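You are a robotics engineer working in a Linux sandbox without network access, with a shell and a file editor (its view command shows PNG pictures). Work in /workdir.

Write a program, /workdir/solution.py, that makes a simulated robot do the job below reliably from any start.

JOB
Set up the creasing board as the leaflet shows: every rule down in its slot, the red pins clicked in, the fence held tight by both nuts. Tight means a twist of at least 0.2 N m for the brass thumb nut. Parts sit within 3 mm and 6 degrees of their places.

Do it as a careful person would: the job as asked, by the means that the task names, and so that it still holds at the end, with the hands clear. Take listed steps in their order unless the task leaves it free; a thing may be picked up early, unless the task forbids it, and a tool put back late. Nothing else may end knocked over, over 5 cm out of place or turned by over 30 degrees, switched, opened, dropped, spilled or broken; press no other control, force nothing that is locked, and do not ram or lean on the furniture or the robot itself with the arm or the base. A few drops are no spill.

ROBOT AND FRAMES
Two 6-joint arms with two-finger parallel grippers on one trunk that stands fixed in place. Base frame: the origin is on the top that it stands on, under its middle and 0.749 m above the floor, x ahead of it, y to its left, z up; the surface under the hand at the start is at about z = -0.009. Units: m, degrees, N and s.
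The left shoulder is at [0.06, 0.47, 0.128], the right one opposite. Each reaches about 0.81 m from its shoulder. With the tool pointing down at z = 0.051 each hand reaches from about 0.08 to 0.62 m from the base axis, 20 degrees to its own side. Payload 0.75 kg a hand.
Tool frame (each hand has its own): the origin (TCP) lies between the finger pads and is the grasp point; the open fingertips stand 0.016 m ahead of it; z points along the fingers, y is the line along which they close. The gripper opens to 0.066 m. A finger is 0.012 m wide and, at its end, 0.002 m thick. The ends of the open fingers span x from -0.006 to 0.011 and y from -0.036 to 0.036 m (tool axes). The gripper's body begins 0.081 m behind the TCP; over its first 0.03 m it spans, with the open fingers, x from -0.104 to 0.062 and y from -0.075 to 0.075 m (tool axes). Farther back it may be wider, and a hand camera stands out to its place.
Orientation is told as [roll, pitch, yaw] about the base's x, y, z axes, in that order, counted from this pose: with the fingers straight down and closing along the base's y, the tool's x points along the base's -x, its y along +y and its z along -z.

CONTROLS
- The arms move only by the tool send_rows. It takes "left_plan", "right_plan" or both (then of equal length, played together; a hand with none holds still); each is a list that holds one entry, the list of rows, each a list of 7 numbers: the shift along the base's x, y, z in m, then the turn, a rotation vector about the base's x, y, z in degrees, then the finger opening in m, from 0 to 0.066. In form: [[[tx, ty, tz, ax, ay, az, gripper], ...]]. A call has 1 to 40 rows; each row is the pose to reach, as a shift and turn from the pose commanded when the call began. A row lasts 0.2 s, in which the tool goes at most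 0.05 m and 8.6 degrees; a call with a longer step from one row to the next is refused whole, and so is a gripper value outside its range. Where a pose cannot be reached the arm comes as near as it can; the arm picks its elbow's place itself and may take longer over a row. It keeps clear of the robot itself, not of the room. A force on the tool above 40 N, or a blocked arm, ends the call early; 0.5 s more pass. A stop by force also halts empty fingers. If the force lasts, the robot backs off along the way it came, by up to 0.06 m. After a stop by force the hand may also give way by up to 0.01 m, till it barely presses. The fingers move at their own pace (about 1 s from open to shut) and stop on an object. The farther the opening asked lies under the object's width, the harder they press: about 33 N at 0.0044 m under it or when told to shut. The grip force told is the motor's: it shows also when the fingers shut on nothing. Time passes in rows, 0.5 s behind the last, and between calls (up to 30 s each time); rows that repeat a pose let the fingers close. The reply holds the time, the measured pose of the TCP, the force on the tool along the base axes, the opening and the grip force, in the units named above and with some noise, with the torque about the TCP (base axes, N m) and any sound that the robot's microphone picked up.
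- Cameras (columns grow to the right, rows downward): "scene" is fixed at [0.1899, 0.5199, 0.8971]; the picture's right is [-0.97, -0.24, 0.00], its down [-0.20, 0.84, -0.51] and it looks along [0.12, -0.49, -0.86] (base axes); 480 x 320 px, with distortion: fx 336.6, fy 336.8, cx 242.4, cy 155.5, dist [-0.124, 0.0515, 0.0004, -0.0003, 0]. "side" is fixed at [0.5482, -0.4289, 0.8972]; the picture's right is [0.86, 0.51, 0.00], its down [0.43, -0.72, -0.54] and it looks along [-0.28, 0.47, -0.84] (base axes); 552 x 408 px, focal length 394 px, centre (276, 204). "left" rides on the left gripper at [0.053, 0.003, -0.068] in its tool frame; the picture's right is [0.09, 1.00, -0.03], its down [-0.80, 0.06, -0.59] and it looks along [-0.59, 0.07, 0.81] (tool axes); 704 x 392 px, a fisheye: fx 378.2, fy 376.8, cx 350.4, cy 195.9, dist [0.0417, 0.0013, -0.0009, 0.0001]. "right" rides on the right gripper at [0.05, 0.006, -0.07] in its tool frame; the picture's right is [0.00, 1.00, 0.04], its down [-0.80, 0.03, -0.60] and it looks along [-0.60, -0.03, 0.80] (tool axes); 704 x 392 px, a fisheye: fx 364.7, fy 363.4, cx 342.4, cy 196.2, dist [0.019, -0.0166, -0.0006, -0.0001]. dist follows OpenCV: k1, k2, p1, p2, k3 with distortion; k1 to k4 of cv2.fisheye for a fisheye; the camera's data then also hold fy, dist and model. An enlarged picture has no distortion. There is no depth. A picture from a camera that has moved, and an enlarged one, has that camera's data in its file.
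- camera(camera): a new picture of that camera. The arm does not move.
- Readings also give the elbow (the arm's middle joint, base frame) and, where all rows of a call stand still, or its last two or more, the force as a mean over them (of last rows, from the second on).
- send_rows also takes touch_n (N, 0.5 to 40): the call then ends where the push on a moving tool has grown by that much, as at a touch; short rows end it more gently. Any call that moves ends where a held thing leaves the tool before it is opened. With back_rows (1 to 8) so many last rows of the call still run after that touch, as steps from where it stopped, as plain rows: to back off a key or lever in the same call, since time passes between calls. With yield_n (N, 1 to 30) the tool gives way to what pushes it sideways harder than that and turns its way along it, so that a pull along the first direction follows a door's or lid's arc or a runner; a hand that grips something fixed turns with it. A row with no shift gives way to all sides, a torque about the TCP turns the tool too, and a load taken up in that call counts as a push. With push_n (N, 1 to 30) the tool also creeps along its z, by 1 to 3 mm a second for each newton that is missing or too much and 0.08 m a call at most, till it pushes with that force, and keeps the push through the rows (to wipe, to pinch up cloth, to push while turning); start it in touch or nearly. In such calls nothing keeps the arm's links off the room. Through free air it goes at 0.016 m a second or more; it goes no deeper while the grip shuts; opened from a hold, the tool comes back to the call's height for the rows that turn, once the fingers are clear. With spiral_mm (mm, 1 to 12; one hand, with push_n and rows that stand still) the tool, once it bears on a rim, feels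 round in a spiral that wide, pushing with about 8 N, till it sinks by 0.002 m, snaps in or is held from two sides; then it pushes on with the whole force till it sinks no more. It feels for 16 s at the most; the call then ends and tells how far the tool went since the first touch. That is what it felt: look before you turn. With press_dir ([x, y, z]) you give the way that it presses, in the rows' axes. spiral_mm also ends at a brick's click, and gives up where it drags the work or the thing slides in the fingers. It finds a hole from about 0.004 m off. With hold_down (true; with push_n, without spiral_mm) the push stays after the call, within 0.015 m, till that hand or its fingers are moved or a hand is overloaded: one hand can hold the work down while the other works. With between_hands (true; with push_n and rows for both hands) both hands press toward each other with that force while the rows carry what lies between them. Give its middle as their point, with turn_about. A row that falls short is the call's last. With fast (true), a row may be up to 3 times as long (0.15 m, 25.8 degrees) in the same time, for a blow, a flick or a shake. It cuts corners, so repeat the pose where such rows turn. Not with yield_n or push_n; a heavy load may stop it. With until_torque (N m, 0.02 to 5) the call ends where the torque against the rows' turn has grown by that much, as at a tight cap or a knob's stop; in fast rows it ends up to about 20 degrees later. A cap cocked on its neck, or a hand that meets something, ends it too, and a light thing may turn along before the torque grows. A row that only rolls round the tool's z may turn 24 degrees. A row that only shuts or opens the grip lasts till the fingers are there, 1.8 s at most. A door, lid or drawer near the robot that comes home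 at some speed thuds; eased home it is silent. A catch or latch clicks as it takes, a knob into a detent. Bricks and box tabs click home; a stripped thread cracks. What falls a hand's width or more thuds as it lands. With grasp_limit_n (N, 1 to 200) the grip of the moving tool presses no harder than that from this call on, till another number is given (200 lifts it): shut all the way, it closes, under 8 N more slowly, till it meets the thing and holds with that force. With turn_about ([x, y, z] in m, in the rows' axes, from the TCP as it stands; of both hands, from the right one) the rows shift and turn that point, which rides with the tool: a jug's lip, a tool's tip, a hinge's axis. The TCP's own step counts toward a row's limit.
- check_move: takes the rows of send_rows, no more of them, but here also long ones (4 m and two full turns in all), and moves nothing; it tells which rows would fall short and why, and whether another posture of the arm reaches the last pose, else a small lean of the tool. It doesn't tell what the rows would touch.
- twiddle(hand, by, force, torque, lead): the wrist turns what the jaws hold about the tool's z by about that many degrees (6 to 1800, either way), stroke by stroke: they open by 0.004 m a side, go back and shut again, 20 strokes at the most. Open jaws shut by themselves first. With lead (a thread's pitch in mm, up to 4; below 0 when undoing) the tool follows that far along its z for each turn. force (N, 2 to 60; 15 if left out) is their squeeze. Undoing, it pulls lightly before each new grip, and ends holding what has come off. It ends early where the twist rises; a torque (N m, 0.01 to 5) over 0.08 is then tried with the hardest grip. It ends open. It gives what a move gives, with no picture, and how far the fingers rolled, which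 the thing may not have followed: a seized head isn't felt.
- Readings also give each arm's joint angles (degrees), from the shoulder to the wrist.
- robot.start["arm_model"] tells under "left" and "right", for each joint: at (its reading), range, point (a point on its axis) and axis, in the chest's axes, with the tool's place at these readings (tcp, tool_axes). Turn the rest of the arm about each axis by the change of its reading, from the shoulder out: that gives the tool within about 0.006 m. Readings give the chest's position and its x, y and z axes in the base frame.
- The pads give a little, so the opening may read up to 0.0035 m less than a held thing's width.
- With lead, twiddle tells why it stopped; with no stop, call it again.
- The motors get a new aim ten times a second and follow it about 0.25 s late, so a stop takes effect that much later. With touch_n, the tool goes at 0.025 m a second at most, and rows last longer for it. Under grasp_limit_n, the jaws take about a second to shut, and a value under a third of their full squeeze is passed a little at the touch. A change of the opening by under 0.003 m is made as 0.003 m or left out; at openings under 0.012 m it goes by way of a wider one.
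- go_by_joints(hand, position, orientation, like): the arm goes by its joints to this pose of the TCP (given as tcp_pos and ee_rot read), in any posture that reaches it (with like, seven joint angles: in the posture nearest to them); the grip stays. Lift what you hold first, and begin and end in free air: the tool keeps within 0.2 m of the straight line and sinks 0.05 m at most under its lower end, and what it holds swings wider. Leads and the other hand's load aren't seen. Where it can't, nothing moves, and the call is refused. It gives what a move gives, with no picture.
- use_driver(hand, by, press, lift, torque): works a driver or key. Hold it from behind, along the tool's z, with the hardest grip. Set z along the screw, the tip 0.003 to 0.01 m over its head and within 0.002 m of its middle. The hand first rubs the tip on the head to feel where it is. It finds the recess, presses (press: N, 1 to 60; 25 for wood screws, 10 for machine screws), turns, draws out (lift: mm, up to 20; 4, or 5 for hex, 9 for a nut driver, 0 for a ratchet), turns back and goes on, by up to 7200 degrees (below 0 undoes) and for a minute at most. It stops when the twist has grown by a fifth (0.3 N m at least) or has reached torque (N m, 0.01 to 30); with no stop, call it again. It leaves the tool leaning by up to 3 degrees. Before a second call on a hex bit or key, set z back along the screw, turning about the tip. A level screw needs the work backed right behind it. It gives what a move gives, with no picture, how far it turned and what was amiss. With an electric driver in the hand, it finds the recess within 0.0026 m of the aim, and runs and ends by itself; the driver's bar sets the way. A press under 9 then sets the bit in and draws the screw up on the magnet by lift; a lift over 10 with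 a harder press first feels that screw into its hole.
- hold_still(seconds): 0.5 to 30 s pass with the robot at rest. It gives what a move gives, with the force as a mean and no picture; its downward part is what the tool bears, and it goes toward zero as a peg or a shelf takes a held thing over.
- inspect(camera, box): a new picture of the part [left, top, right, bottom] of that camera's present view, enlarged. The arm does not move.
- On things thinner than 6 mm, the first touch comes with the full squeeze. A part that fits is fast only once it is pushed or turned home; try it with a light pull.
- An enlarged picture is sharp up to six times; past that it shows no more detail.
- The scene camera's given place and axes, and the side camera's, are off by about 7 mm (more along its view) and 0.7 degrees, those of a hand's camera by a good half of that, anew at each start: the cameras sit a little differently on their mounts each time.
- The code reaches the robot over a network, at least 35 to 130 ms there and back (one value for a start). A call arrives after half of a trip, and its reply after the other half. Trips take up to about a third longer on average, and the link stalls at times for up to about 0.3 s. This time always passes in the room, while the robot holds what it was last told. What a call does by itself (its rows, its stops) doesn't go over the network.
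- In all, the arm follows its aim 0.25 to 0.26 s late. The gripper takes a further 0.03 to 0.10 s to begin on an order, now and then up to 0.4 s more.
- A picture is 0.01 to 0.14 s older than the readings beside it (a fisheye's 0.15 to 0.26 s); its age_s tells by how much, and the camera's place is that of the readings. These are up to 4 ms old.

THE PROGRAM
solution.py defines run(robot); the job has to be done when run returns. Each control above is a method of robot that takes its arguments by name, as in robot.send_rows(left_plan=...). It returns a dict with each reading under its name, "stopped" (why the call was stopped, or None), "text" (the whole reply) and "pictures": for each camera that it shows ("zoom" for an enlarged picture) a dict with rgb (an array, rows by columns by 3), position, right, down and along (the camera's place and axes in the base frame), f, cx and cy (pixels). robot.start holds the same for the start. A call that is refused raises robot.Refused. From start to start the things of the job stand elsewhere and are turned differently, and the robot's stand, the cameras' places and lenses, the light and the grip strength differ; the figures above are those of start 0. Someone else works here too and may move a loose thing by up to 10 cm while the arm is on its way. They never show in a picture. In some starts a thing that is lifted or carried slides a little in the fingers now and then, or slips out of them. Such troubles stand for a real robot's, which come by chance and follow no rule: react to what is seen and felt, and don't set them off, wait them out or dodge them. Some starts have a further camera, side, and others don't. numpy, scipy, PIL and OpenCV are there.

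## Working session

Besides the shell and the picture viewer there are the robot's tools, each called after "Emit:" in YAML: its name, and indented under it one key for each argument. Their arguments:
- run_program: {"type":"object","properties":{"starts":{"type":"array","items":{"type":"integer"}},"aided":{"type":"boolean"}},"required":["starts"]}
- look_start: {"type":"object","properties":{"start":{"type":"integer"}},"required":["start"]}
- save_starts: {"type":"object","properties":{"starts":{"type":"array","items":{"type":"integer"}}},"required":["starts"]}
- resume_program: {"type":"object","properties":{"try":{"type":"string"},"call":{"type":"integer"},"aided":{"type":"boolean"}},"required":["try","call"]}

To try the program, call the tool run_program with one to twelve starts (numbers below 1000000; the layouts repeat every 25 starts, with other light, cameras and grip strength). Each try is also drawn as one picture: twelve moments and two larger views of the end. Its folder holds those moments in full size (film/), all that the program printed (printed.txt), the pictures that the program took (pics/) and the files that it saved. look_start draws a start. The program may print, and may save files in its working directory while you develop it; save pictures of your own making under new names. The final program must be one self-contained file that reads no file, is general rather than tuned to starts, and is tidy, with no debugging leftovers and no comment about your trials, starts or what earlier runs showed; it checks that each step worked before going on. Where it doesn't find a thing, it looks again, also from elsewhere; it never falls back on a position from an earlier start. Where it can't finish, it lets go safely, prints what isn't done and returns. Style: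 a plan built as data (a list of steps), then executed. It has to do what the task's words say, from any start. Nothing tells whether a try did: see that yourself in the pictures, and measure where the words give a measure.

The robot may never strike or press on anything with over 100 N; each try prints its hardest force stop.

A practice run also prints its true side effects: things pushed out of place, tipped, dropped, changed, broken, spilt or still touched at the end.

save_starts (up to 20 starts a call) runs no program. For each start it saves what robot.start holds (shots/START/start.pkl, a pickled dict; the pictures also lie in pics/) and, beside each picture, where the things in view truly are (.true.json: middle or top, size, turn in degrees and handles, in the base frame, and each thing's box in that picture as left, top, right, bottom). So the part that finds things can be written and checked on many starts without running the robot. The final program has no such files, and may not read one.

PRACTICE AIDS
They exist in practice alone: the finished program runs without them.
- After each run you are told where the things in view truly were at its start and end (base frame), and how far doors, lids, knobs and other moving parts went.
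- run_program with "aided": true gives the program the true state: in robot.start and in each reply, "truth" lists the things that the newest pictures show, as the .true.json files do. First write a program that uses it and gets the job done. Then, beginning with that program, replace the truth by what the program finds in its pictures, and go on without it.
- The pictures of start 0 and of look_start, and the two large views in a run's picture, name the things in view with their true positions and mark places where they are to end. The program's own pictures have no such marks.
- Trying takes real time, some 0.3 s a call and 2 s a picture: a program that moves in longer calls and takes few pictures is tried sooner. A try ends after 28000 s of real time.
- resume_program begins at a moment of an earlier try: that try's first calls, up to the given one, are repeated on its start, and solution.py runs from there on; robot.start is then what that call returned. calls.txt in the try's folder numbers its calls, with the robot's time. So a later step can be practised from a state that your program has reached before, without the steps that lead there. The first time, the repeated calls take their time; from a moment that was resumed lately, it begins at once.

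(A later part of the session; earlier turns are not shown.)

```bash
cd /workdir && cat src/40_board.py && cat src/20_pictures.py
```

```text
# ------------------------------------------------------------------- the board and the rule holder

BOARD_HALF = mm(135, 125, 0)
BOARD_HEIGHT = 0.018
CHAMFER = 0.00115
PIN_HOLES = [mm(-115, 20, 0), mm(-115, -60, 0)]
STUDS = [mm(-60, 102, 0), mm(60, 102, 0)]
STUD_HEIGHT = 0.027
LONG, MEDIUM, SHORT = 0.144, 0.090, 0.034
SLOTS = ([(LONG, flat(mm(0, y, 0), 0)) for y in (30, -70)]
         + [(MEDIUM, flat(mm(x, -20, 0), 90)) for x in (-75, 75)]
         + [(SHORT, flat(mm(x, y, 0), 90)) for x in (-75, 75) for y in (54, -94)])
HOLDER_HALF = mm(90, 85, 0)
HOLDER_HEIGHT = 0.016
HOLDER_SLOTS = [(length, flat(mm(x, y, 0), 0)) for length, x, y in (
    (LONG, 0, 68), (LONG, 0, 34), (MEDIUM, -30, 0), (MEDIUM, 30, -34),
    (SHORT, 60, 0), (SHORT, -60, -34), (SHORT, -40, -68), (SHORT, 40, -68))]
WORK_AREA = (-0.12, -0.47), (0.80, 0.70)


def block_edges(eye, half, step, height=None):
    """The outline of a block whose top is centred on the origin; given its height, with the near foot."""
    edges = [np.zeros((0, 9))]
    for normal in (X, Y, -X, -Y):
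        middle, span = normal * half, 0.94 * np.cross(Z, normal) * half
        if eye @ normal > norm(middle):
            if height is None:
                continue
            middle = middle - height * Z
        edges.append(segment(middle - span, middle + span, -normal, max(int(2 * norm(span) / step), 6)))
    return np.vstack(edges)


def board_edges(eye):
    edges = [ring(hole - CHAMFER * Z, 0.0031, 1, 12) for hole in PIN_HOLES]
    for length, slot in SLOTS:
        along, across, _, middle = slot[:3].T
        middle = middle - CHAMFER * Z
        for side in (-1, 1):
            wall, span = middle + side * 0.0012 * across, (length / 2 - 0.0016) * along
            end = middle + side * (length / 2 + 0.0004) * along
            edges += [segment(wall - span, wall + span, side * across, int(length / 0.007) + 3),
                      segment(end - MM * across, end + MM * across, side * along, 1)]
    edges = np.vstack(edges)
    sight = eye - edges[:, :3]
    slant = (sight * edges[:, 6:]).sum(1) / sight[:, 2]
    return np.vstack([edges[(-1.7 < slant) & (slant < 0.75)], block_edges(eye, BOARD_HALF, 0.009)])


def holder_edges(eye):
    return block_edges(eye, HOLDER_HALF, 0.006, HOLDER_HEIGHT)


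def is_wood(colours):
    red, green, blue = np.moveaxis(colours + 5, -1, 0)
    return (red > 1.25 * blue) & (red > green) & (green > 1.03 * blue) & (green > 0.45 * red)


def match_wooden(picture, height, half, lines):
    """The likeliest pose of a wooden block with dark lines, (length, pose) each, on its top."""
    cell = 0.003
    points = grid(*WORK_AREA, cell / 2) + height * Z
    colours, seen = picture.sample(points)
    wood = cv2.morphologyEx((is_wood(colours) & seen).astype(np.uint8), cv2.MORPH_CLOSE, np.ones((11, 11)))
    ground = cv2.morphologyEx(colours[..., 0], cv2.MORPH_CLOSE, np.ones((11, 11)))
    dark = np.clip(3 * (ground - colours[..., 0]) / (ground + 20) - 0.3, 0, 1) * wood
    cues = np.dstack([(2.0 * wood - 1) * seen, cv2.GaussianBlur(dark, (0, 0), 2.5)]).astype(np.float32)[::2, ::2]
    size = int(norm(half) / cell) + 5
    around = grid([-size] * 2, [size + 1] * 2, 1) * cell
    beyond = (abs(around) - half)[..., :2].max(-1)
    marks = sum((abs(apply(inv(pose), around)) <= [length / 2, cell, 1]).all(-1) for length, pose in lines)
    template = np.dstack([0.2 * (beyond < 0) - np.sign(beyond) * (abs(beyond) < 0.012), 10.0 * marks])
    best = (-np.inf, None)
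    for yaw in range(0, 360, 4):
        turned = cv2.warpAffine(template.astype(np.float32), cv2.getRotationMatrix2D((size, size), yaw, 1), None)
        _, score, _, (column, row) = cv2.minMaxLoc(cv2.matchTemplate(cues, turned, cv2.TM_CCORR))
        if score > best[0]:
            best = score, flat(points[2 * (row + size), 2 * (column + size)], yaw)
    return best[1]


def find_board(picture, height):
    """The board's fit in a picture that may show it anywhere, or None."""
    guess = match_wooden(picture, height, BOARD_HALF, SLOTS)
    fits = [fit_edges([picture], woodiness, board_edges, guess @ flip, spread(30, 30, 6, 6), (18, 12, 8, 5, 3, 2.5))
            for flip in (np.eye(4), flat(mm(0, -40, 0), 180))]
    best = max(fits, key=lambda fit: fit.matched)
    dbg('find_board', [(f.matched, round(f.support, 2)) for f in fits], best.pose[:3, 3] * 1000, heading(best.pose[:3, 0]), tilt(best.pose))
    return best if best.matched > 100 and best.support > 0.85 else None


@dataclass(eq=False)
class Block:
    """A slotted wooden block. Its frame lies in the middle of its top."""
    name: str
    half: np.ndarray
    slots: list
    edges: object
    pose: np.ndarray = None

    def distance(self, points):
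        """About how far the nearest of the points lies outside the block's outline."""
        return (abs(apply(inv(self.pose), points)) - self.half)[:, :2].max(1).min()

    def top(self):
        return apply(self.pose, corners(-self.half, self.half))
# ---------------------------------------------------------------------------------------- pictures

EDGE_NOISE = 0.5
BENCH_GREEN = 5.5
BENCH_TINT = np.array([0.974, 1.12, 1.026])


def woodiness(red, green, blue):
    return red - 0.8 * blue


def brightness(red, green, blue):
    return (red + green + blue) / 3


def excess(more, less):
    """How much one colour outweighs another, in percent, whatever the light."""
    return 100 * (more - less) / (more + less + 12)


def redness(red, green, blue):
    return excess(red, np.maximum(blue, 1.6 * green - 0.6 * blue))


def brassiness(red, green, blue):
    return excess(np.min([green, 2 * red - green, 3 * green - 1.2 * red], 0).clip(0), blue)


def blueness(red, green, blue):
    return excess(blue, np.maximum(red, (red + 3 * green) / 4))


def steeliness(red, green, blue):
    return -excess(red, blue)


def greyness(red, green, blue):
    """High for what is neither green like the bench nor warm or blue like the other things."""
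    return np.minimum(6 * (BENCH_GREEN - excess(green, (red + blue) / 2)), 3 * (20 - abs(excess(red, blue) + 3)))


def any_colour(red, green, blue):
    return 16 * np.sqrt(np.dstack([red, green, blue]) + 8)


def mostly_grey(red, green, blue):
    """Brings out the outline of polished steel rather than the highlights on it."""
    return np.dstack([any_colour(red, green, blue) / 3, 1.5 * greyness(red, green, blue).clip(0, 25)])


def chroma(red, green, blue):
    return np.dstack([excess(green, red), excess(red, blue)])


def camera_pose(data):
    pose = shift(data["position"])
    left, _, right = np.linalg.svd(np.column_stack([data["right"], data["down"], data["along"]]))
    pose[:3, :3] = left @ right
    return pose


class Picture:
    """An enlarged (pinhole) picture, its true pose and the pixels that are not to be trusted."""

    def __init__(self, data, balance, pose, joints):
        self.rgb = np.float32(data["rgb"] * balance)
        self.focal = data["f"]
        self.centre = np.array([data["cx"] - 0.5, data["cy"] - 0.15])
        self.pose = pose
        self.joints = joints
        self.hidden = np.zeros(self.rgb.shape[:2], np.uint8)

    @property
    def eye(self):
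        return self.pose[:3, 3]

    def project(self, points):
        local = apply(inv(self.pose), points)
        return local[..., :2] / np.maximum(local[..., 2:], MM) * self.focal + self.centre

    def ray(self, pixel):
        return unit(self.pose[:3, :3] @ np.r_[(pixel - self.centre) / self.focal, 1])

    def silhouette(self, points, margin=0):
        mask = np.zeros_like(self.hidden)
        hull = cv2.convexHull(np.clip(self.project(points), -3e4, 3e4).round().astype(np.int32))
        cv2.fillConvexPoly(mask, hull, 1)
        if margin:
            cv2.polylines(mask, [hull], True, 1, 2 * margin)
        return mask

    def without(self, solids, margin=3):
        """The same picture with these convex solids hidden as well."""
        picture = copy.copy(self)
        picture.hidden = np.max([self.hidden] + [self.silhouette(solid, margin) for solid in solids], 0)
        return picture

    def channel(self, shade):
        return shade(*cv2.split(cv2.GaussianBlur(self.rgb, (0, 0), 0.7)))

    def read(self, image, pixels):
        """An image's values at a grid of pixels, and which of the pixels are in view."""
        pixels = np.clip(pixels, -9, 9e3).astype(np.float32)
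        values = cv2.remap(image, pixels, None, cv2.INTER_LINEAR, borderMode=cv2.BORDER_REPLICATE)
        return values, cv2.remap(self.hidden, pixels, None, cv2.INTER_NEAREST, borderValue=1) == 0

    def sample(self, points):
        return self.read(self.rgb, self.project(points))


def grid(low, high, cell):
    """Points of a level plane; the first index runs along x."""
    x, y = np.meshgrid(np.arange(low[0], high[0], cell), np.arange(low[1], high[1], cell), indexing="ij")
    return np.stack([x, y, 0 * x], -1)


def segment(start, end, bright_side, count):
    """Edge samples; each row holds a point, the edge's direction and the way to its brighter side."""
    points = start + (end - start) * (np.arange(count)[:, None] + 0.5) / count
    return np.hstack([points, np.tile(np.r_[unit(end - start), bright_side], (count, 1))])


def ring(centre, radius, outward, count):
    angles = np.arange(count) * 2 * np.pi / count
    spokes = np.c_[np.cos(angles), np.sin(angles), 0 * angles]
    return np.hstack([centre + radius * spokes, np.cross(Z, spokes), outward * spokes])


def trace(picture, image, pose, edges, reach):
    """Looks for the edges within reach (pixels) of where the pose puts them.

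    Gives, for each sample in view, its offset (NaN if there is no edge) and how the sample's pixel
    moves across the edge as the pose is twisted.
    """
    points, tangents, sides = edges[:, :3], edges[:, 3:6], edges[:, 6:]

    def drift(directions):
        return (picture.project(apply(pose, points + 1e-5 * directions)) - pixels) / 1e-5

    pixels = picture.project(apply(pose, points))
    along = unit(drift(tangents))
    across = along[:, ::-1] * [-1, 1]
    across *= np.sign((drift(sides) * across).sum(1, keepdims=True))
    steps = np.arange(-reach - 1, reach + 1.01, 0.5)
    probes = (pixels[:, None, None] + steps[:, None, None] * across[:, None, None]
              + np.array([[-1.0], [0.0], [1.0]]) * along[:, None, None])
    values, seen = picture.read(image, probes.reshape(len(edges), -1, 2))
    in_view = seen.all(1)
    profiles = values.reshape(*probes.shape[:3], -1).mean(2)
    rises = profiles[:, 2:] - profiles[:, :-2]
    rises = rises[..., 0] if image.ndim == 2 else norm(rises, axis=2)
    peak = 1 + rises[:, 1:-1].argmax(1)
    before, top, after = (rises[np.arange(len(peak)), peak + k] for k in (-1, 0, 1))
    offsets = steps[1 + peak] + 0.25 * (before - after) / np.minimum(before - 2 * top + after, -1e-6)
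    offsets[(top < 2.0) | (top < before) | (top < after)] = np.nan
    slopes = np.stack([(drift(axis) * across).sum(1) for axis in (X, Y, Z)], 1)
    return offsets[in_view], np.hstack([slopes, np.radians(np.cross(points, slopes))])[in_view]


@dataclass
class Fit:
    pose: np.ndarray
    information: np.ndarray
    matched: int
    support: float


def fit_edges(pictures, shade, model, guess, leeway, reaches, start=None):
    """The pose, within about the leeway of the guess, at which a model's edges meet the pictures' edges.

    model(eye) gives the edges that are seen from that point of the model's own frame.
    """
    images = [picture.channel(shade) for picture in pictures]
    prior = np.diag(leeway ** -2)
    pose = guess if start is None else start
    for reach in reaches:
        traces = [trace(picture, image, pose, model(apply(inv(pose), picture.eye)), reach)
                  for picture, image in zip(pictures, images)]
        offsets, slopes = (np.concatenate(part) for part in zip(*traces))
        in_view, found = len(offsets), np.isfinite(offsets)
        offsets, slopes = offsets[found], slopes[found]
        pull = prior @ untwist(inv(guess) @ pose)
        step = np.zeros(6)
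        for scale in reach / np.array([2, 3, 4, 6, 6, 6]):
            misses = offsets - slopes @ step
            weighted = slopes.T / (1 + (misses / scale) ** 2) ** 2 / max(EDGE_NOISE, scale) ** 2
            information = weighted @ slopes
            step = np.linalg.solve(information + prior, weighted @ offsets - pull)
        pose = pose @ twist(step)
    matched = int((abs(misses) < 1.0).sum())
    return Fit(pose, information, matched, matched / max(in_view, 1))


def edge_map(image):
    """For each pixel, the doubled direction of the edge there, of length 1 if the edge is distinct."""
    dx, dy = (cv2.Sobel(image, cv2.CV_32F, *order) for order in ((1, 0), (0, 1)))
    strength = (dx * dx + dy * dy).sum(2)
    doubled = np.dstack([(dx * dx - dy * dy).sum(2), 2 * (dx * dy).sum(2)])
    return doubled / (cv2.dilate(strength, np.ones((5, 5))) + 6 * np.median(strength))[..., None]


def likeliest(pictures, shade, model, guess, leeway):
    """Samples poses round the guess, ever more narrowly, for the one whose edges the pictures show best."""
    random = np.random.default_rng(0)
    maps = [edge_map(picture.channel(shade)) for picture in pictures]
    best = np.zeros((1, 6))
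    for narrowing, blur in ((1.3, 4.0), (0.4, 2.5), (0.15, 1.5), (0.06, 1.0)):
        motions = best[random.integers(len(best), size=1200)] + narrowing * leeway * random.normal(size=(1200, 6))
        poses = guess @ np.array([twist(motion) for motion in motions])
        scores = 0
        for picture, directions in zip(pictures, maps):
            edges = model(apply(inv(guess @ twist(best[0])), picture.eye))
            pixels, ahead = (picture.project(points @ poses[:, :3, :3].transpose(0, 2, 1) + poses[:, None, :3, 3])
                             for points in (edges[:, :3], edges[:, :3] + 1e-4 * edges[:, 3:6]))
            u, v = np.moveaxis(unit(ahead - pixels), -1, 0)
            found, seen = picture.read(cv2.GaussianBlur(directions, (0, 0), blur), pixels)
            scores += blur * ((found[..., 0] * (v * v - u * u) - 2 * found[..., 1] * u * v) * seen).mean(1)
        best = motions[np.argsort(0.004 * ((motions / leeway) ** 2).sum(1) - scores)[:25]]
    return guess @ twist(best[0])


def spread(level, height, tip, yaw):
    """How far a pose may be off: in millimetres level and in height, in degrees of tip and of yaw."""
    return np.r_[mm(level, level, height), tip, tip, yaw]
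```

```bash
cd /workdir && cat src/30_arm.py && cat src/90_plan.py && cat src/10_geometry.py
```

```text
# -------------------------------------------------------------------------------------------- arms

OPEN = 0.066
PAD = mm(3, 0, 10.5)
SAG = np.array([0.0, -1.1, -0.45, 0.0, 0.0, 0.0])
STICTION = np.array([0.09, 0.56, 0.17, 0.06, 0.12, 0.12])
PARKING = np.array([0.27, 0.40, 0.28])
STEERING = 0.5
TOUCH = 7.0
ROW_SHIFT = 0.034
ROW_TURN = 6.5
PICTURE_AGE = 0.3


class Stopped(Trouble):
    """The robot ended a move early."""


def hand(position, yaw, lean=0.0, roll=0.0):
    """A tool pose with the fingers down and the camera looking towards yaw; lean tips its view down."""
    return flat(position, yaw) @ turn(Y, lean) @ turn(X, roll) @ DOWN


def finger_solids(opening):
    blade = np.vstack([corners(mm(-1.6, -0.1, 15.6), mm(8.3, 1.9, 15.6)), corners(mm(-25.4, 6.6, -50), mm(21.5, 30.6, -50))])
    carriage = corners(mm(-25, 8, -62), mm(19, 48, -40))
    return [(solid + opening / 2 * Y) * [1, side, 1] for solid in (blade, carriage) for side in (-1, 1)]


def finger_edges(opening):
    edges = np.vstack([segment(mm(-0.5, -0.1, 15.48), mm(7.2, -0.05, 15.58), Z, 8),
                       segment(mm(-2.03, 0.02, 14.24), mm(-12.68, 3.02, -15), -Y, 20),
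                       segment(mm(8.55, 2.46, 14.12), mm(14.43, 15.23, -15), Y, 20)])
    edges[:, 1] += opening / 2
    return np.vstack([edges, edges * np.tile([1, -1, 1], 3)])


class Arm:
    """One arm. All poses are true ones: the calibrated errors lie between them and the readings."""

    def __init__(self, robot, side):
        start = robot.start
        self.robot, self.side = robot, side
        self.chain = Chain(np.add(start["chest position"], start["arm_model"][side]["point"][1]))
        self.mirror = np.sign(self.chain.shoulder[1])
        self.lens = start["pictures"][side]
        self.errors = np.zeros(18)
        self.finger_margin = 35
        self.balance = np.ones(3)
        self.opening = OPEN
        self.sag, self.stiction = SAG, STICTION
        self.load = None
        self.parked = False
        self.sounds = ""
        self.read(start)
        self.aim = self.joints + self.sag
        self.mount = inv(self.chain.forward(self.joints)) @ camera_pose(self.lens)

    def read(self, reply):
        roll, pitch, yaw = reply[f"{self.side}_ee_rot"]
        self.joints = self.chain.inverse(hand(reply[f"{self.side}_tcp_pos"], yaw, pitch, roll))
        self.width = reply[f"{self.side}_grip_width"]
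        self.force = np.array(reply[f"{self.side}_ft_force"])
        self.torque = np.array(reply[f"{self.side}_ft_torque"])
        self.sounds += reply.get("heard") or ""

    def stand(self, errors):
        return shift(self.chain.shoulder) @ twist(errors[:6]) @ shift(-self.chain.shoulder)

    def tool_at(self, joints, errors=None):
        errors = self.errors if errors is None else errors
        return self.stand(errors) @ self.chain.forward(joints + errors[6:12])

    def bracket(self, errors=None):
        """The camera's pose in the tool frame."""
        return self.mount @ twist((self.errors if errors is None else errors)[12:])

    @property
    def pose(self):
        return self.tool_at(self.joints)

    def joints_for(self, pose):
        return self.chain.inverse(inv(self.stand(self.errors)) @ pose) - self.errors[6:12]

    def margin(self, pose):
        """How near, in degrees, a joint comes to its limit at this pose."""
        joints = self.joints_for(pose)
        return min(*(joints - JOINT_LOW), *(JOINT_HIGH - joints))

    def reaches(self, pose, margin=0.0):
        return self.margin(pose) > margin

    def jump(self, position, yaw, lean):
        """Goes by the joints to a pose as it is read, after which the commanded pose is known exactly."""
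        aim = self.chain.inverse(hand(position, yaw, lean))
        like = np.insert(aim * [-self.mirror, 1, 1, -self.mirror, 1, -self.mirror], 2, 0.0)
        self.read(self.robot.go_by_joints(hand=self.side, position=[float(v) for v in position],
                                          orientation=[0.0, float(lean), float(yaw)], like=like.tolist()))
        self.aim, self.sag = aim, SAG

    def send(self, aims, **options):
        """Commands a row for each set of joint angles."""
        self.parked = False
        poses = [self.chain.forward(self.aim)]
        for before, aim in zip([self.aim] + aims, aims):
            step = difference(self.chain.forward(aim), poses[-1])
            count = int(max(norm(step[:3]) / 0.045, norm(step[3:]) / 8.2)) + 1
            poses += [self.chain.forward(before + (aim - before) * (n + 1) / count) for n in range(count)]
        for begin in range(0, len(poses) - 1, 40):
            rows = [[*difference(pose, poses[begin]).tolist(), float(self.opening)] for pose in poses[begin + 1:begin + 41]]
            reply = self.robot.send_rows(**{f"{self.side}_plan": [rows]}, **options)
            self.read(reply)
            if reply["stopped"] or "out of reach" in reply["text"]:
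                self.aim = self.joints
                raise Stopped(f"the {self.side} arm: {reply['stopped'] or 'out of reach'}")
        self.aim = aims[-1]

    def line(self, start, goal, pace):
        """Joint angles along a straight way of the TCP; the wrist unwinds as the joints' ranges ask."""
        end = self.joints_for(goal)
        origin = self.tool_at(start)[:3, 3]
        turns = [self.tool_at(start + (end - start) * share) for share in np.linspace(0, 1, 5)]
        swing = 4 * max(norm(difference(b, a)[3:]) for a, b in zip(turns, turns[1:]))
        count = int(max(norm(goal[:3, 3] - origin) / pace, swing / ROW_TURN)) + 1
        way = []
        for share in np.arange(1, count + 1) / count:
            pose = self.tool_at(start + (end - start) * share)
            pose[:3, 3] = origin + (goal[:3, 3] - origin) * share
            way.append(self.joints_for(pose) if self.reaches(pose, -3) else start + (end - start) * share)
        return way

    def move(self, *goals, pace=ROW_SHIFT, free=True, **options):
        """Goes straight from pose to pose, aiming each joint ahead by its sag and its stiction."""
        if not all(self.reaches(goal, -5) for goal in goals):
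            raise Trouble(f"a pose is out of the {self.side} arm's reach")
        way = [self.joints]
        for goal in goals:
            way += self.line(way[-1], goal, pace)
        band = self.stiction
        lead, aims = np.clip(self.aim - self.joints - self.sag, -band, band), []
        for before, joints in zip(way, way[1:]):
            lead = np.clip(lead + 8 * band * (joints - before), -band, band)
            aims.append(joints + self.sag + lead)
        self.send(aims + aims[-1:], **options)
        if free:
            lag = self.aim - self.joints
            self.sag = np.where(abs(lead) >= band, lag - lead, np.clip(self.sag, lag - band, lag + band))

    def measure_stiction(self):
        """Swings all joints to and fro, and sees by how much they trail their aims."""
        middle, lags = self.aim, []
        for sign in (1, -1, 1, -1):
            self.send([middle + sign * swing for swing in (0.0, 1.0, 2.0, 2.5)])
            lags.append(sign * (self.aim - self.joints))
        self.stiction = np.clip(np.mean(lags, 0), STICTION / 2, 3 * STICTION)
        dbg('stiction', self.side, np.mean(lags, 0))

    def nudge(self, motion):
        """Adds a small shift and turn to the pose that is commanded."""
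        self.send([self.aim + np.linalg.solve(self.chain.jacobian(self.joints + self.errors[6:12]), motion)])

    def creep(self, goal, way=-Z, push=TOUCH, stride=0.003):
        """Goes on along the way to the goal in short steps, each of which steers back onto the line.

        It ends early where the tool is held up and pushes that hard, and tells how far is left.
        """
        owed = 0.0
        trail = []  #dev
        for _ in range(60):
            miss = difference(goal, self.pose)
            left = miss[:3] @ way
            trail.append(np.r_[six(miss), self.force, owed * 1000])  #dev
            if left < 0.0007 or (owed > 0.0015 and -self.force @ way > push):
                break
            step = min(stride, left)
            self.nudge(STEERING * miss + np.r_[(step - STEERING * left) * way, 0, 0, 0])
            owed = max(0.0, 0.6 * owed + step - left + difference(goal, self.pose)[:3] @ way)
        note(trail=np.array(trail), goal=goal, side=self.side)
        dbg('   creep', len(trail), six(miss), 'owed', owed * 1000, self.force)
        return left

    def lower(self, goal, clear):
        """Creeps down to the goal, briskly while it is clear above it by so much, and tells how far is left."""
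        left = self.creep(lifted(goal, clear), push=15, stride=0.006)
        return clear + left if left > 0.003 else self.creep(goal)

    def relax(self):
        self.move(self.pose, free=False)

    def grip(self, opening):
        self.opening = opening
        self.send([self.aim] * 2)

    def look(self, target=None, size=None):
        """A picture of the wide view beside the fingers, or of so many metres round a target."""
        middle, half = np.array([0.0, -0.35]), 0.95
        if target is not None:
            local = apply(inv(self.pose @ self.bracket()), target)
            depth = max(local[2], 0.02)
            middle = np.clip(local[:2] / depth, -0.5, 0.5)
            half = min(size / depth + abs(local[:2] / depth - middle).max(), 1.1)
            middle[0] = np.clip(middle[0], half - 1.1, 1.1 - half)
        (left, row), (right, other_row) = (self.fisheye(middle + [side * half, 0]) for side in (-1, 1))
        rows, columns, _ = self.lens["rgb"].shape
        row = np.clip((row + other_row) / 2, 8, rows - 8)
        box = [float(v) for v in (max(left, 0), row - 8, min(right, columns), row + 8)]
        time.sleep(PICTURE_AGE)
        data = self.robot.inspect(camera=self.side, box=box)["pictures"]["zoom"]
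        joints = self.chain.inverse(camera_pose(data) @ inv(self.mount))
        picture = Picture(data, self.balance, self.tool_at(joints) @ self.bracket(), joints)
        return picture.without([apply(self.tool_at(joints), solid) for solid in finger_solids(self.width)], self.finger_margin)

    def fisheye(self, slope):
        lens, angle = self.lens, np.arctan(norm(slope))
        radius = angle * (1 + sum(k * angle ** (2 * n + 2) for n, k in enumerate(lens["dist"])))
        return radius * unit(slope) * [lens["f"], lens["fy"]] + [lens["cx"], lens["cy"]]

    def park(self):
        self.jump(PARKING * [1, self.mirror, 1], -20 * self.mirror, 5)
        self.parked = True
# ---------------------------------------------------------------------------------------- the plan

ROUNDS = 16
REPEATS = 4
SEATED = 0.0025


@dataclass
class Step:
    """A step of the leaflet: the places to fill and, if it takes more than setting down, how."""
    name: str
    places: list
    fasten: object = None

    def open_places(self, bench):
        return [place for place in self.places if place not in bench.filled]


PLAN = [
    Step("the long rules down in their slots", RULE_PLACES[:2]),
    Step("the medium rules down in their slots", RULE_PLACES[2:4]),
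    Step("the short rules down in their slots", RULE_PLACES[4:]),
    Step("the red pins clicked in", PIN_PLACES, click_in),
    Step("the fence on its studs", [FENCE_PLACE]),
    Step("both thumb nuts tight", NUT_PLACES, screw_tight),
]


def advance(bench, step, place):
    """Looks where the part is and does the next thing with it. True once it is seen to be home and fast."""
    if not any(arm.load for arm in bench.arms):
        pose, pictures = find(bench, place.kind)
        height = bench.height_over(place, pose)
        dbg('height', place.kind.name, height * 1000)
        if height < SEATED and (step.fasten is None or place in bench.fastened):
            return True
        if step.fasten and height < place.catch + SEATED:
            step.fasten(bench, place, pose)
            bench.fastened.append(place)
            return False
        pick(bench, place, pose, pictures)
    deliver(bench, next(arm for arm in bench.arms if arm.load))
    return False


def persist(bench, action, *arguments):
    """Repeats an action until it reports that it is through, freeing the hands after each trouble."""
    bench.setbacks = 0
    for _ in range(ROUNDS):
        try:
            if bench.troubled:
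                recover(bench)
            bench.troubled = False
            if action(bench, *arguments):
                return True
        except (Trouble, ValueError, cv2.error, bench.robot.Refused) as trouble:
            dbg(_tb.format_exc()) if not isinstance(trouble, Trouble) else 0  #dev
            dbg('TROUBLE', trouble)
            print(f"Setback: {trouble}")
            bench.setbacks, bench.troubled = bench.setbacks + 1, True
    return False


def review_rules(bench):
    """The rules stand loose in their slots. One that is no longer seen to be down is to be done again."""
    bench.locate(bench.board)
    for place in [place for place in RULE_PLACES if place in bench.filled]:
        slot = bench.board.pose @ place.pose
        pose = fit_crest(bench.stereo(slot, place.kind.radius), place.kind, slot)
        if pose is None or bench.height_over(place, pose) > SEATED:
            dbg('MISSING', place.kind.name)
            bench.filled.remove(place)
    return True


def carry_out(bench, step):
    """Fills a step's places, the one farthest from the holder first, so that the nearer serve as stopovers."""
    def nearness(place):
        return -norm(difference(bench.board.pose @ place.pose, bench.holder.pose)[:3])

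    for place in sorted(step.open_places(bench), key=nearness):
        dbg('STEP', place.kind.name)
        bench.begin_part()
        if not persist(bench, advance, step, place):
            return False
        bench.filled.append(place)
        note(filled=[(RULE_PLACES + PIN_PLACES + [FENCE_PLACE] + NUT_PLACES).index(p) for p in bench.filled])
        if bench.setbacks:
            persist(bench, review_rules)
    return True


def clear_hands(bench):
    for arm in bench.arms:
        if arm.load:
            put_down(bench, arm)
        bench.park(arm)
    return True


def run(robot):
    bench, undone = Bench(robot), PLAN
    going = persist(bench, Bench.survey)
    for _ in range(len(PLAN) + REPEATS):
        if going and undone:
            going = carry_out(bench, undone[0])
            undone = [step for step in PLAN if step.open_places(bench)]
    persist(bench, clear_hands)
    print("Not done: " + "; ".join(step.name for step in undone) if undone else "The creasing board is set up.")
"""Sets up the creasing board in the leaflet's order: rules, red pins, fence, thumb nuts.

Each arm is first calibrated from pictures of the board and of its own fingers. The plan, a list of
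steps, is then carried out: every part is found, taken, set in its place and checked by camera.
Lengths are in metres and angles in degrees; a pose is a 4 x 4 matrix in the base frame.
"""
import copy
import itertools
import time
from dataclasses import dataclass, replace
from functools import cache

import cv2
import numpy as np
from numpy.linalg import inv, norm
from scipy import ndimage

MM = 0.001
X, Y, Z = np.eye(3)


class Trouble(Exception):
    """Something did not work; the step that raised it may be tried again."""


# ---------------------------------------------------------------------------------------- geometry

def mm(*values):
    return np.array(values, float) * MM


def first(option):
    return option[0]


def unit(vector):
    return vector / (norm(vector, axis=-1, keepdims=True) + 1e-12)


def wrap(angle, period=360.0):
    return (angle + period / 2) % period - period / 2


def shift(vector):
    pose = np.eye(4)
    pose[:3, 3] = vector
    return pose


def twist(motion):
    """The pose for a shift and a rotation vector."""
    pose = shift(motion[:3])
    pose[:3, :3] = cv2.Rodrigues(np.radians(motion[3:]))[0]
    return pose


def untwist(pose):
    return np.r_[pose[:3, 3], np.degrees(cv2.Rodrigues(pose[:3, :3])[0][:, 0])]


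def turn(axis, angle):
    pose = np.eye(4)
    pose[:3, :3] = cv2.Rodrigues(np.radians(angle) * axis)[0]
    return pose


def flat(origin, yaw):
    """An upright pose."""
    return shift(origin) @ turn(Z, yaw)


def lifted(pose, height):
    return shift(height * Z) @ pose


def heading(vector):
    return np.degrees(np.arctan2(vector[1], vector[0]))


def tilt(pose):
    return np.degrees(np.arccos(np.clip(pose[2, 2], -1, 1)))


def apply(pose, points):
    return np.asarray(points, float) @ pose[:3, :3].T + pose[:3, 3]


def difference(goal, pose):
    """The shift and the rotation vector, both in base axes, that take a pose to the goal."""
    return np.r_[goal[:3, 3] - pose[:3, 3], untwist(goal @ inv(pose))[3:]]


def corners(low, high):
    return np.array(list(itertools.product(*zip(low, high))), float)


# -------------------------------------------------------------------------------------- kinematics

DOWN = turn(Y, 180)
UPPER_ARM = np.array([0.06, 0.0, 0.3])
FOREARM = 0.3
HAND = 0.2
JOINT_LOW = np.array([-170, -60, 29, -120, 8, -170])
JOINT_HIGH = np.array([170, 68, 172, 120, 123, 170])


class Chain:
    """The nominal links of one arm."""

    def __init__(self, shoulder):
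        self.shoulder = np.array(shoulder, float)

    def frames(self, joints):
        waist = flat(self.shoulder, joints[0])
        upper = waist @ turn(Y, joints[1])
        elbow = upper @ shift(UPPER_ARM) @ turn(Y, joints[2] - 90)
        roll = elbow @ shift(FOREARM * X) @ turn(X, joints[3])
        wrist = roll @ turn(Y, joints[4])
        tool = wrist @ shift(HAND * X) @ turn(X, joints[5]) @ turn(Y, 90)
        return waist, upper, elbow, roll, wrist, tool

    def forward(self, joints):
        return self.frames(joints)[-1]

    def jacobian(self, joints):
        frames = self.frames(joints)
        axes = np.array([pose[:3, index] for pose, index in zip(frames, (2, 1, 1, 0, 1, 2))])
        levers = np.array([frames[-1][:3, 3] - pose[:3, 3] for pose in frames])
        return np.hstack([np.radians(np.cross(axes, levers)), axes]).T

    def inverse(self, pose):
        """Joint angles with the elbow up; a pose that is too far gives a straight elbow."""
        wrist = pose[:3, 3] - HAND * pose[:3, 2] - self.shoulder
        upper, crank = norm(UPPER_ARM), heading(UPPER_ARM[[2, 0]])
        cosine = (wrist @ wrist - upper ** 2 - FOREARM ** 2) / (2 * upper * FOREARM)
        bend = np.arccos(np.clip(cosine, -1, 1))
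        rise = heading([norm(wrist[:2]), wrist[2]])
        rise += heading([upper + FOREARM * np.cos(bend), FOREARM * np.sin(bend)])
        bend = np.degrees(bend)
        rest = turn(Y, rise - bend) @ turn(Z, -heading(wrist)) @ pose @ turn(Y, -90)
        return np.array([heading(wrist), 90 - crank - rise, bend + crank,
                         heading([-rest[2, 0], rest[1, 0]]),
                         np.degrees(np.arccos(np.clip(rest[0, 0], -1, 1))),
                         heading([rest[0, 2], rest[0, 1]])])
```

```bash
cd /workdir && ls; ls tools exp; ls -d */ ; cat tools/rp.py; cat exp/survey.py; cat build.py
```

```text
build.py
exp
pics
runs
shots
solution.py
src
start0
tools
v
exp:
base.py
cal.py
close.py
corner.py
desc.py
drop.py
flat.py
fn.py
nut.py
one.py
pfn.py
rule.py
rules.py
slide.py
survey.py
tight.py
wig.py
zoom.py

tools:
_a.py
_b.py
_c.py
_c2.py
_d.py
_e.py
_f.py
_g.py
_h.py
_n.py
_n2.py
_n3.py
_r.py
_t.py
_t2.py
_t3.py
_t4.py
_w.py
_w2.py
aims.py
am.py
base.py
bfit.py
cam.py
dev.py
ed.py
fin.py
jj.py
m.py
offline.py
resume.py
rp.py
show.py
shw.py
tr.py
tru.py
exp/
pics/
runs/
shots/
src/
start0/
tools/
v/
"""from rp import * : loads src/* into this namespace; Replay(run) fake robot"""
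import sys,glob,pickle,os
sys.path.insert(0,'/workdir'); sys.path.insert(0,'/workdir/tools')
if os.path.exists('/workdir/v/a.png'): os.remove('/workdir/v/a.png')
from build import source
from m import mont,plot
ECHO=True
_s=source(os.environ.get('EXP')).replace("_run = globals().get('experiment') or run","_run = globals().get('experiment') or globals().get('run')"); open('/tmp/sol.py','w').write(_s)
exec(compile(_s,'/tmp/sol.py','exec'))
def rdir(r): return r if os.path.isdir(r) else sorted(glob.glob(f'/workdir/runs/*{r}'))[-1]
def img(r,n):
    return cv2.imread(picmap(r)[n])[:,:,::-1].copy()
import functools
@functools.cache
def picmap(r):
    fs=sorted((f for f in glob.glob(f'{rdir(r)}/pics/*.png') if '/000_' not in f),key=lambda f:int(os.path.basename(f).split('_')[0]))
    ns=[i for i,l in enumerate(log(r)) if i and l[2].get('pictures')]
    return dict(zip(ns,fs[-len(ns):]))
@functools.cache
def log(r): return pickle.load(open(rdir(r)+'/log.pkl','rb'))
def notes(r): return pickle.load(open(rdir(r)+'/notes.pkl','rb'))
class End(BaseException): pass
class Replay:
    class Refused(Exception): pass
    def __init__(s,r): s.d=rdir(r); s.log=log(r); s.start=s.log[0][2]; s.n=0
    def __getattr__(s,name):
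        def f(**k):
            s.n+=1
            if s.n>=len(s.log) or s.log[s.n][0]!=name: raise End(f'replay ends at {s.n}: {name}')
            r=dict(s.log[s.n][2])
            if 'refused' in r: raise s.Refused(r['refused'])
            r['pictures']={n:dict(p,rgb=img(s.d,s.n)) for n,p in r['pictures'].items()}
            return r
        return f
time.sleep=lambda s:None
def u8(a): return np.ascontiguousarray(np.clip(a,0,255).astype(np.uint8))
def gray(a,lo=None,hi=None):
    a=np.asarray(a,float); lo=a.min() if lo is None else lo; hi=a.max() if hi is None else hi
    return np.repeat(u8((a-lo)/(hi-lo+1e-9)*255)[...,None],3,2)
def dots(im,uv,col=(255,0,255),r=1):
    for p in np.reshape(uv,(-1,2)):
        if abs(p).max()<5000: cv2.circle(im,(int(round(p[0]*16)),int(round(p[1]*16))),int(r*16),col,-1,cv2.LINE_AA,4)
    return im
def up(a): return np.ascontiguousarray(a[::-1,::-1])
class Run:
    """calibrated access to the pictures of a run"""
    def __init__(s,r,cal=None):
        s.r=r; s.L=log(r); s.R=Replay(r); s.N=notes(r); c=[n for n in notes(cal or r) if 'errors' in n][-1]
        if cal: s.R.start=log(cal)[0][2]
        s.A={h:Arm(s.R,h) for h in('left','right')}; s.board=c['board']; s.n0=0 if cal else c['n']; s.table=s.board[2,3]-0.018
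        for a,e in zip(s.A.values(),c['errors']): a.errors=e; a.finger_margin=3
        for a,b in zip(s.A.values(),([n['balance'] for n in s.N if 'balance' in n] or [[np.ones(3),np.ones(3)]])[-1]): a.balance=b
        s.pics=[n for n in picmap(r) if n>s.n0]
    def at(s,n):
        while 'left_tcp_pos' not in s.L[n][2]: n-=1
        for a in s.A.values(): a.read(s.L[n][2])
    def pic(s,n):
        s.at(n); s.R.n=n-1; s.arm=s.A[s.L[n][1]['camera']]; return s.arm.look()
def crop(p,P,half,size=260,pts=None,im=None):
    """crop round world point P, half in metres; pts: world points to mark"""
    c=p.project(P); k=size/2/(half*p.focal/apply(inv(p.pose),P)[2]); M=np.array([[k,0,size/2-k*c[0]],[0,k,size/2-k*c[1]]])
    o=cv2.warpAffine(u8(p.rgb) if im is None else im,M,(size,size),flags=cv2.INTER_CUBIC)
    if pts is not None: dots(o,(p.project(pts)-c)*k+size/2)
    return o
def moves(r):
    """(n, side, q before, q after, aim rows) for every send_rows, from the log alone"""
    L=log(r); A={h:Arm(Replay(r),h) for h in('left','right')}; C={}; out=[]
    for n,(name,k,rep) in enumerate(L):
        if 'left_tcp_pos' not in rep: continue
        for h,a in A.items():
            q0=a.joints; a.read(rep)
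            if name=='go_by_joints' and k['hand']==h: o=k['orientation']; C[h]=hand(k['position'],o[2],o[1],o[0])
            elif name=='send_rows' and h+'_plan' in k and h in C:
                aims=[a.chain.inverse(C[h])]
                for row in k[h+'_plan'][0]:
                    P=twist(np.r_[0,0,0,row[3:6]])@C[h]; P[:3,3]=C[h][:3,3]+row[:3]; aims.append(a.chain.inverse(P))
                C[h]=P
                if rep['stopped'] or len(k)>1 and set(k)-{h+'_plan','grasp_limit_n'}: del C[h]
                else: out.append((n,h,q0,a.joints,np.array(aims)))
            elif name=='twiddle' and k['hand']==h: C.pop(h,0)
    return out
def experiment(robot):
    bench = Bench(robot)
    if not persist(bench, Bench.survey): return
    _print('survey setbacks', bench.setbacks, _REC.n)
    for kind in (PIN, NUT, FENCE):
        bench.begin_part()
        try:
            pose, _ = find(bench, kind)
        except Trouble as t:
            _print(t); continue
        dbg('FOUND', kind.name, pose[:3, 3] * 1000, tilt(pose))
    for x in (-60, 60):
        hole = apply(pose, mm(x, 0, 9))
        arm = bench.nearest_arm(hole)
        try:
            bench.look_from(arm, bench.vantage(arm, hole, 0.07), hole, 0.02)
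            note(hole=hole, pose=pose)
        except Trouble as t:
            _print(t)
    persist(bench, clear_hands)
import builtins
_print = builtins.print
"""build.py [exp/x.py] -> dev solution.py ; build.py final -> clean solution.py"""
import sys,glob,re
def source(exp=None,final=False):
    s='\n\n'.join(open(f).read() for f in sorted(glob.glob('/workdir/src/*.py')))
    if final: return ''.join(l for l in s.splitlines(True) if not re.match(r'\s*(dbg|note)\(',l) and '#dev' not in l)
    return s+('\n\n'+open(exp).read() if exp else '')+open('/workdir/tools/dev.py').read()
if __name__=='__main__':
    a=sys.argv[1] if len(sys.argv)>1 else None
    s=source(final=True) if a=='final' else source(a)
    compile(s,'solution.py','exec'); open('/workdir/solution.py','w').write(s); print(len(s.splitlines()),'lines')
```

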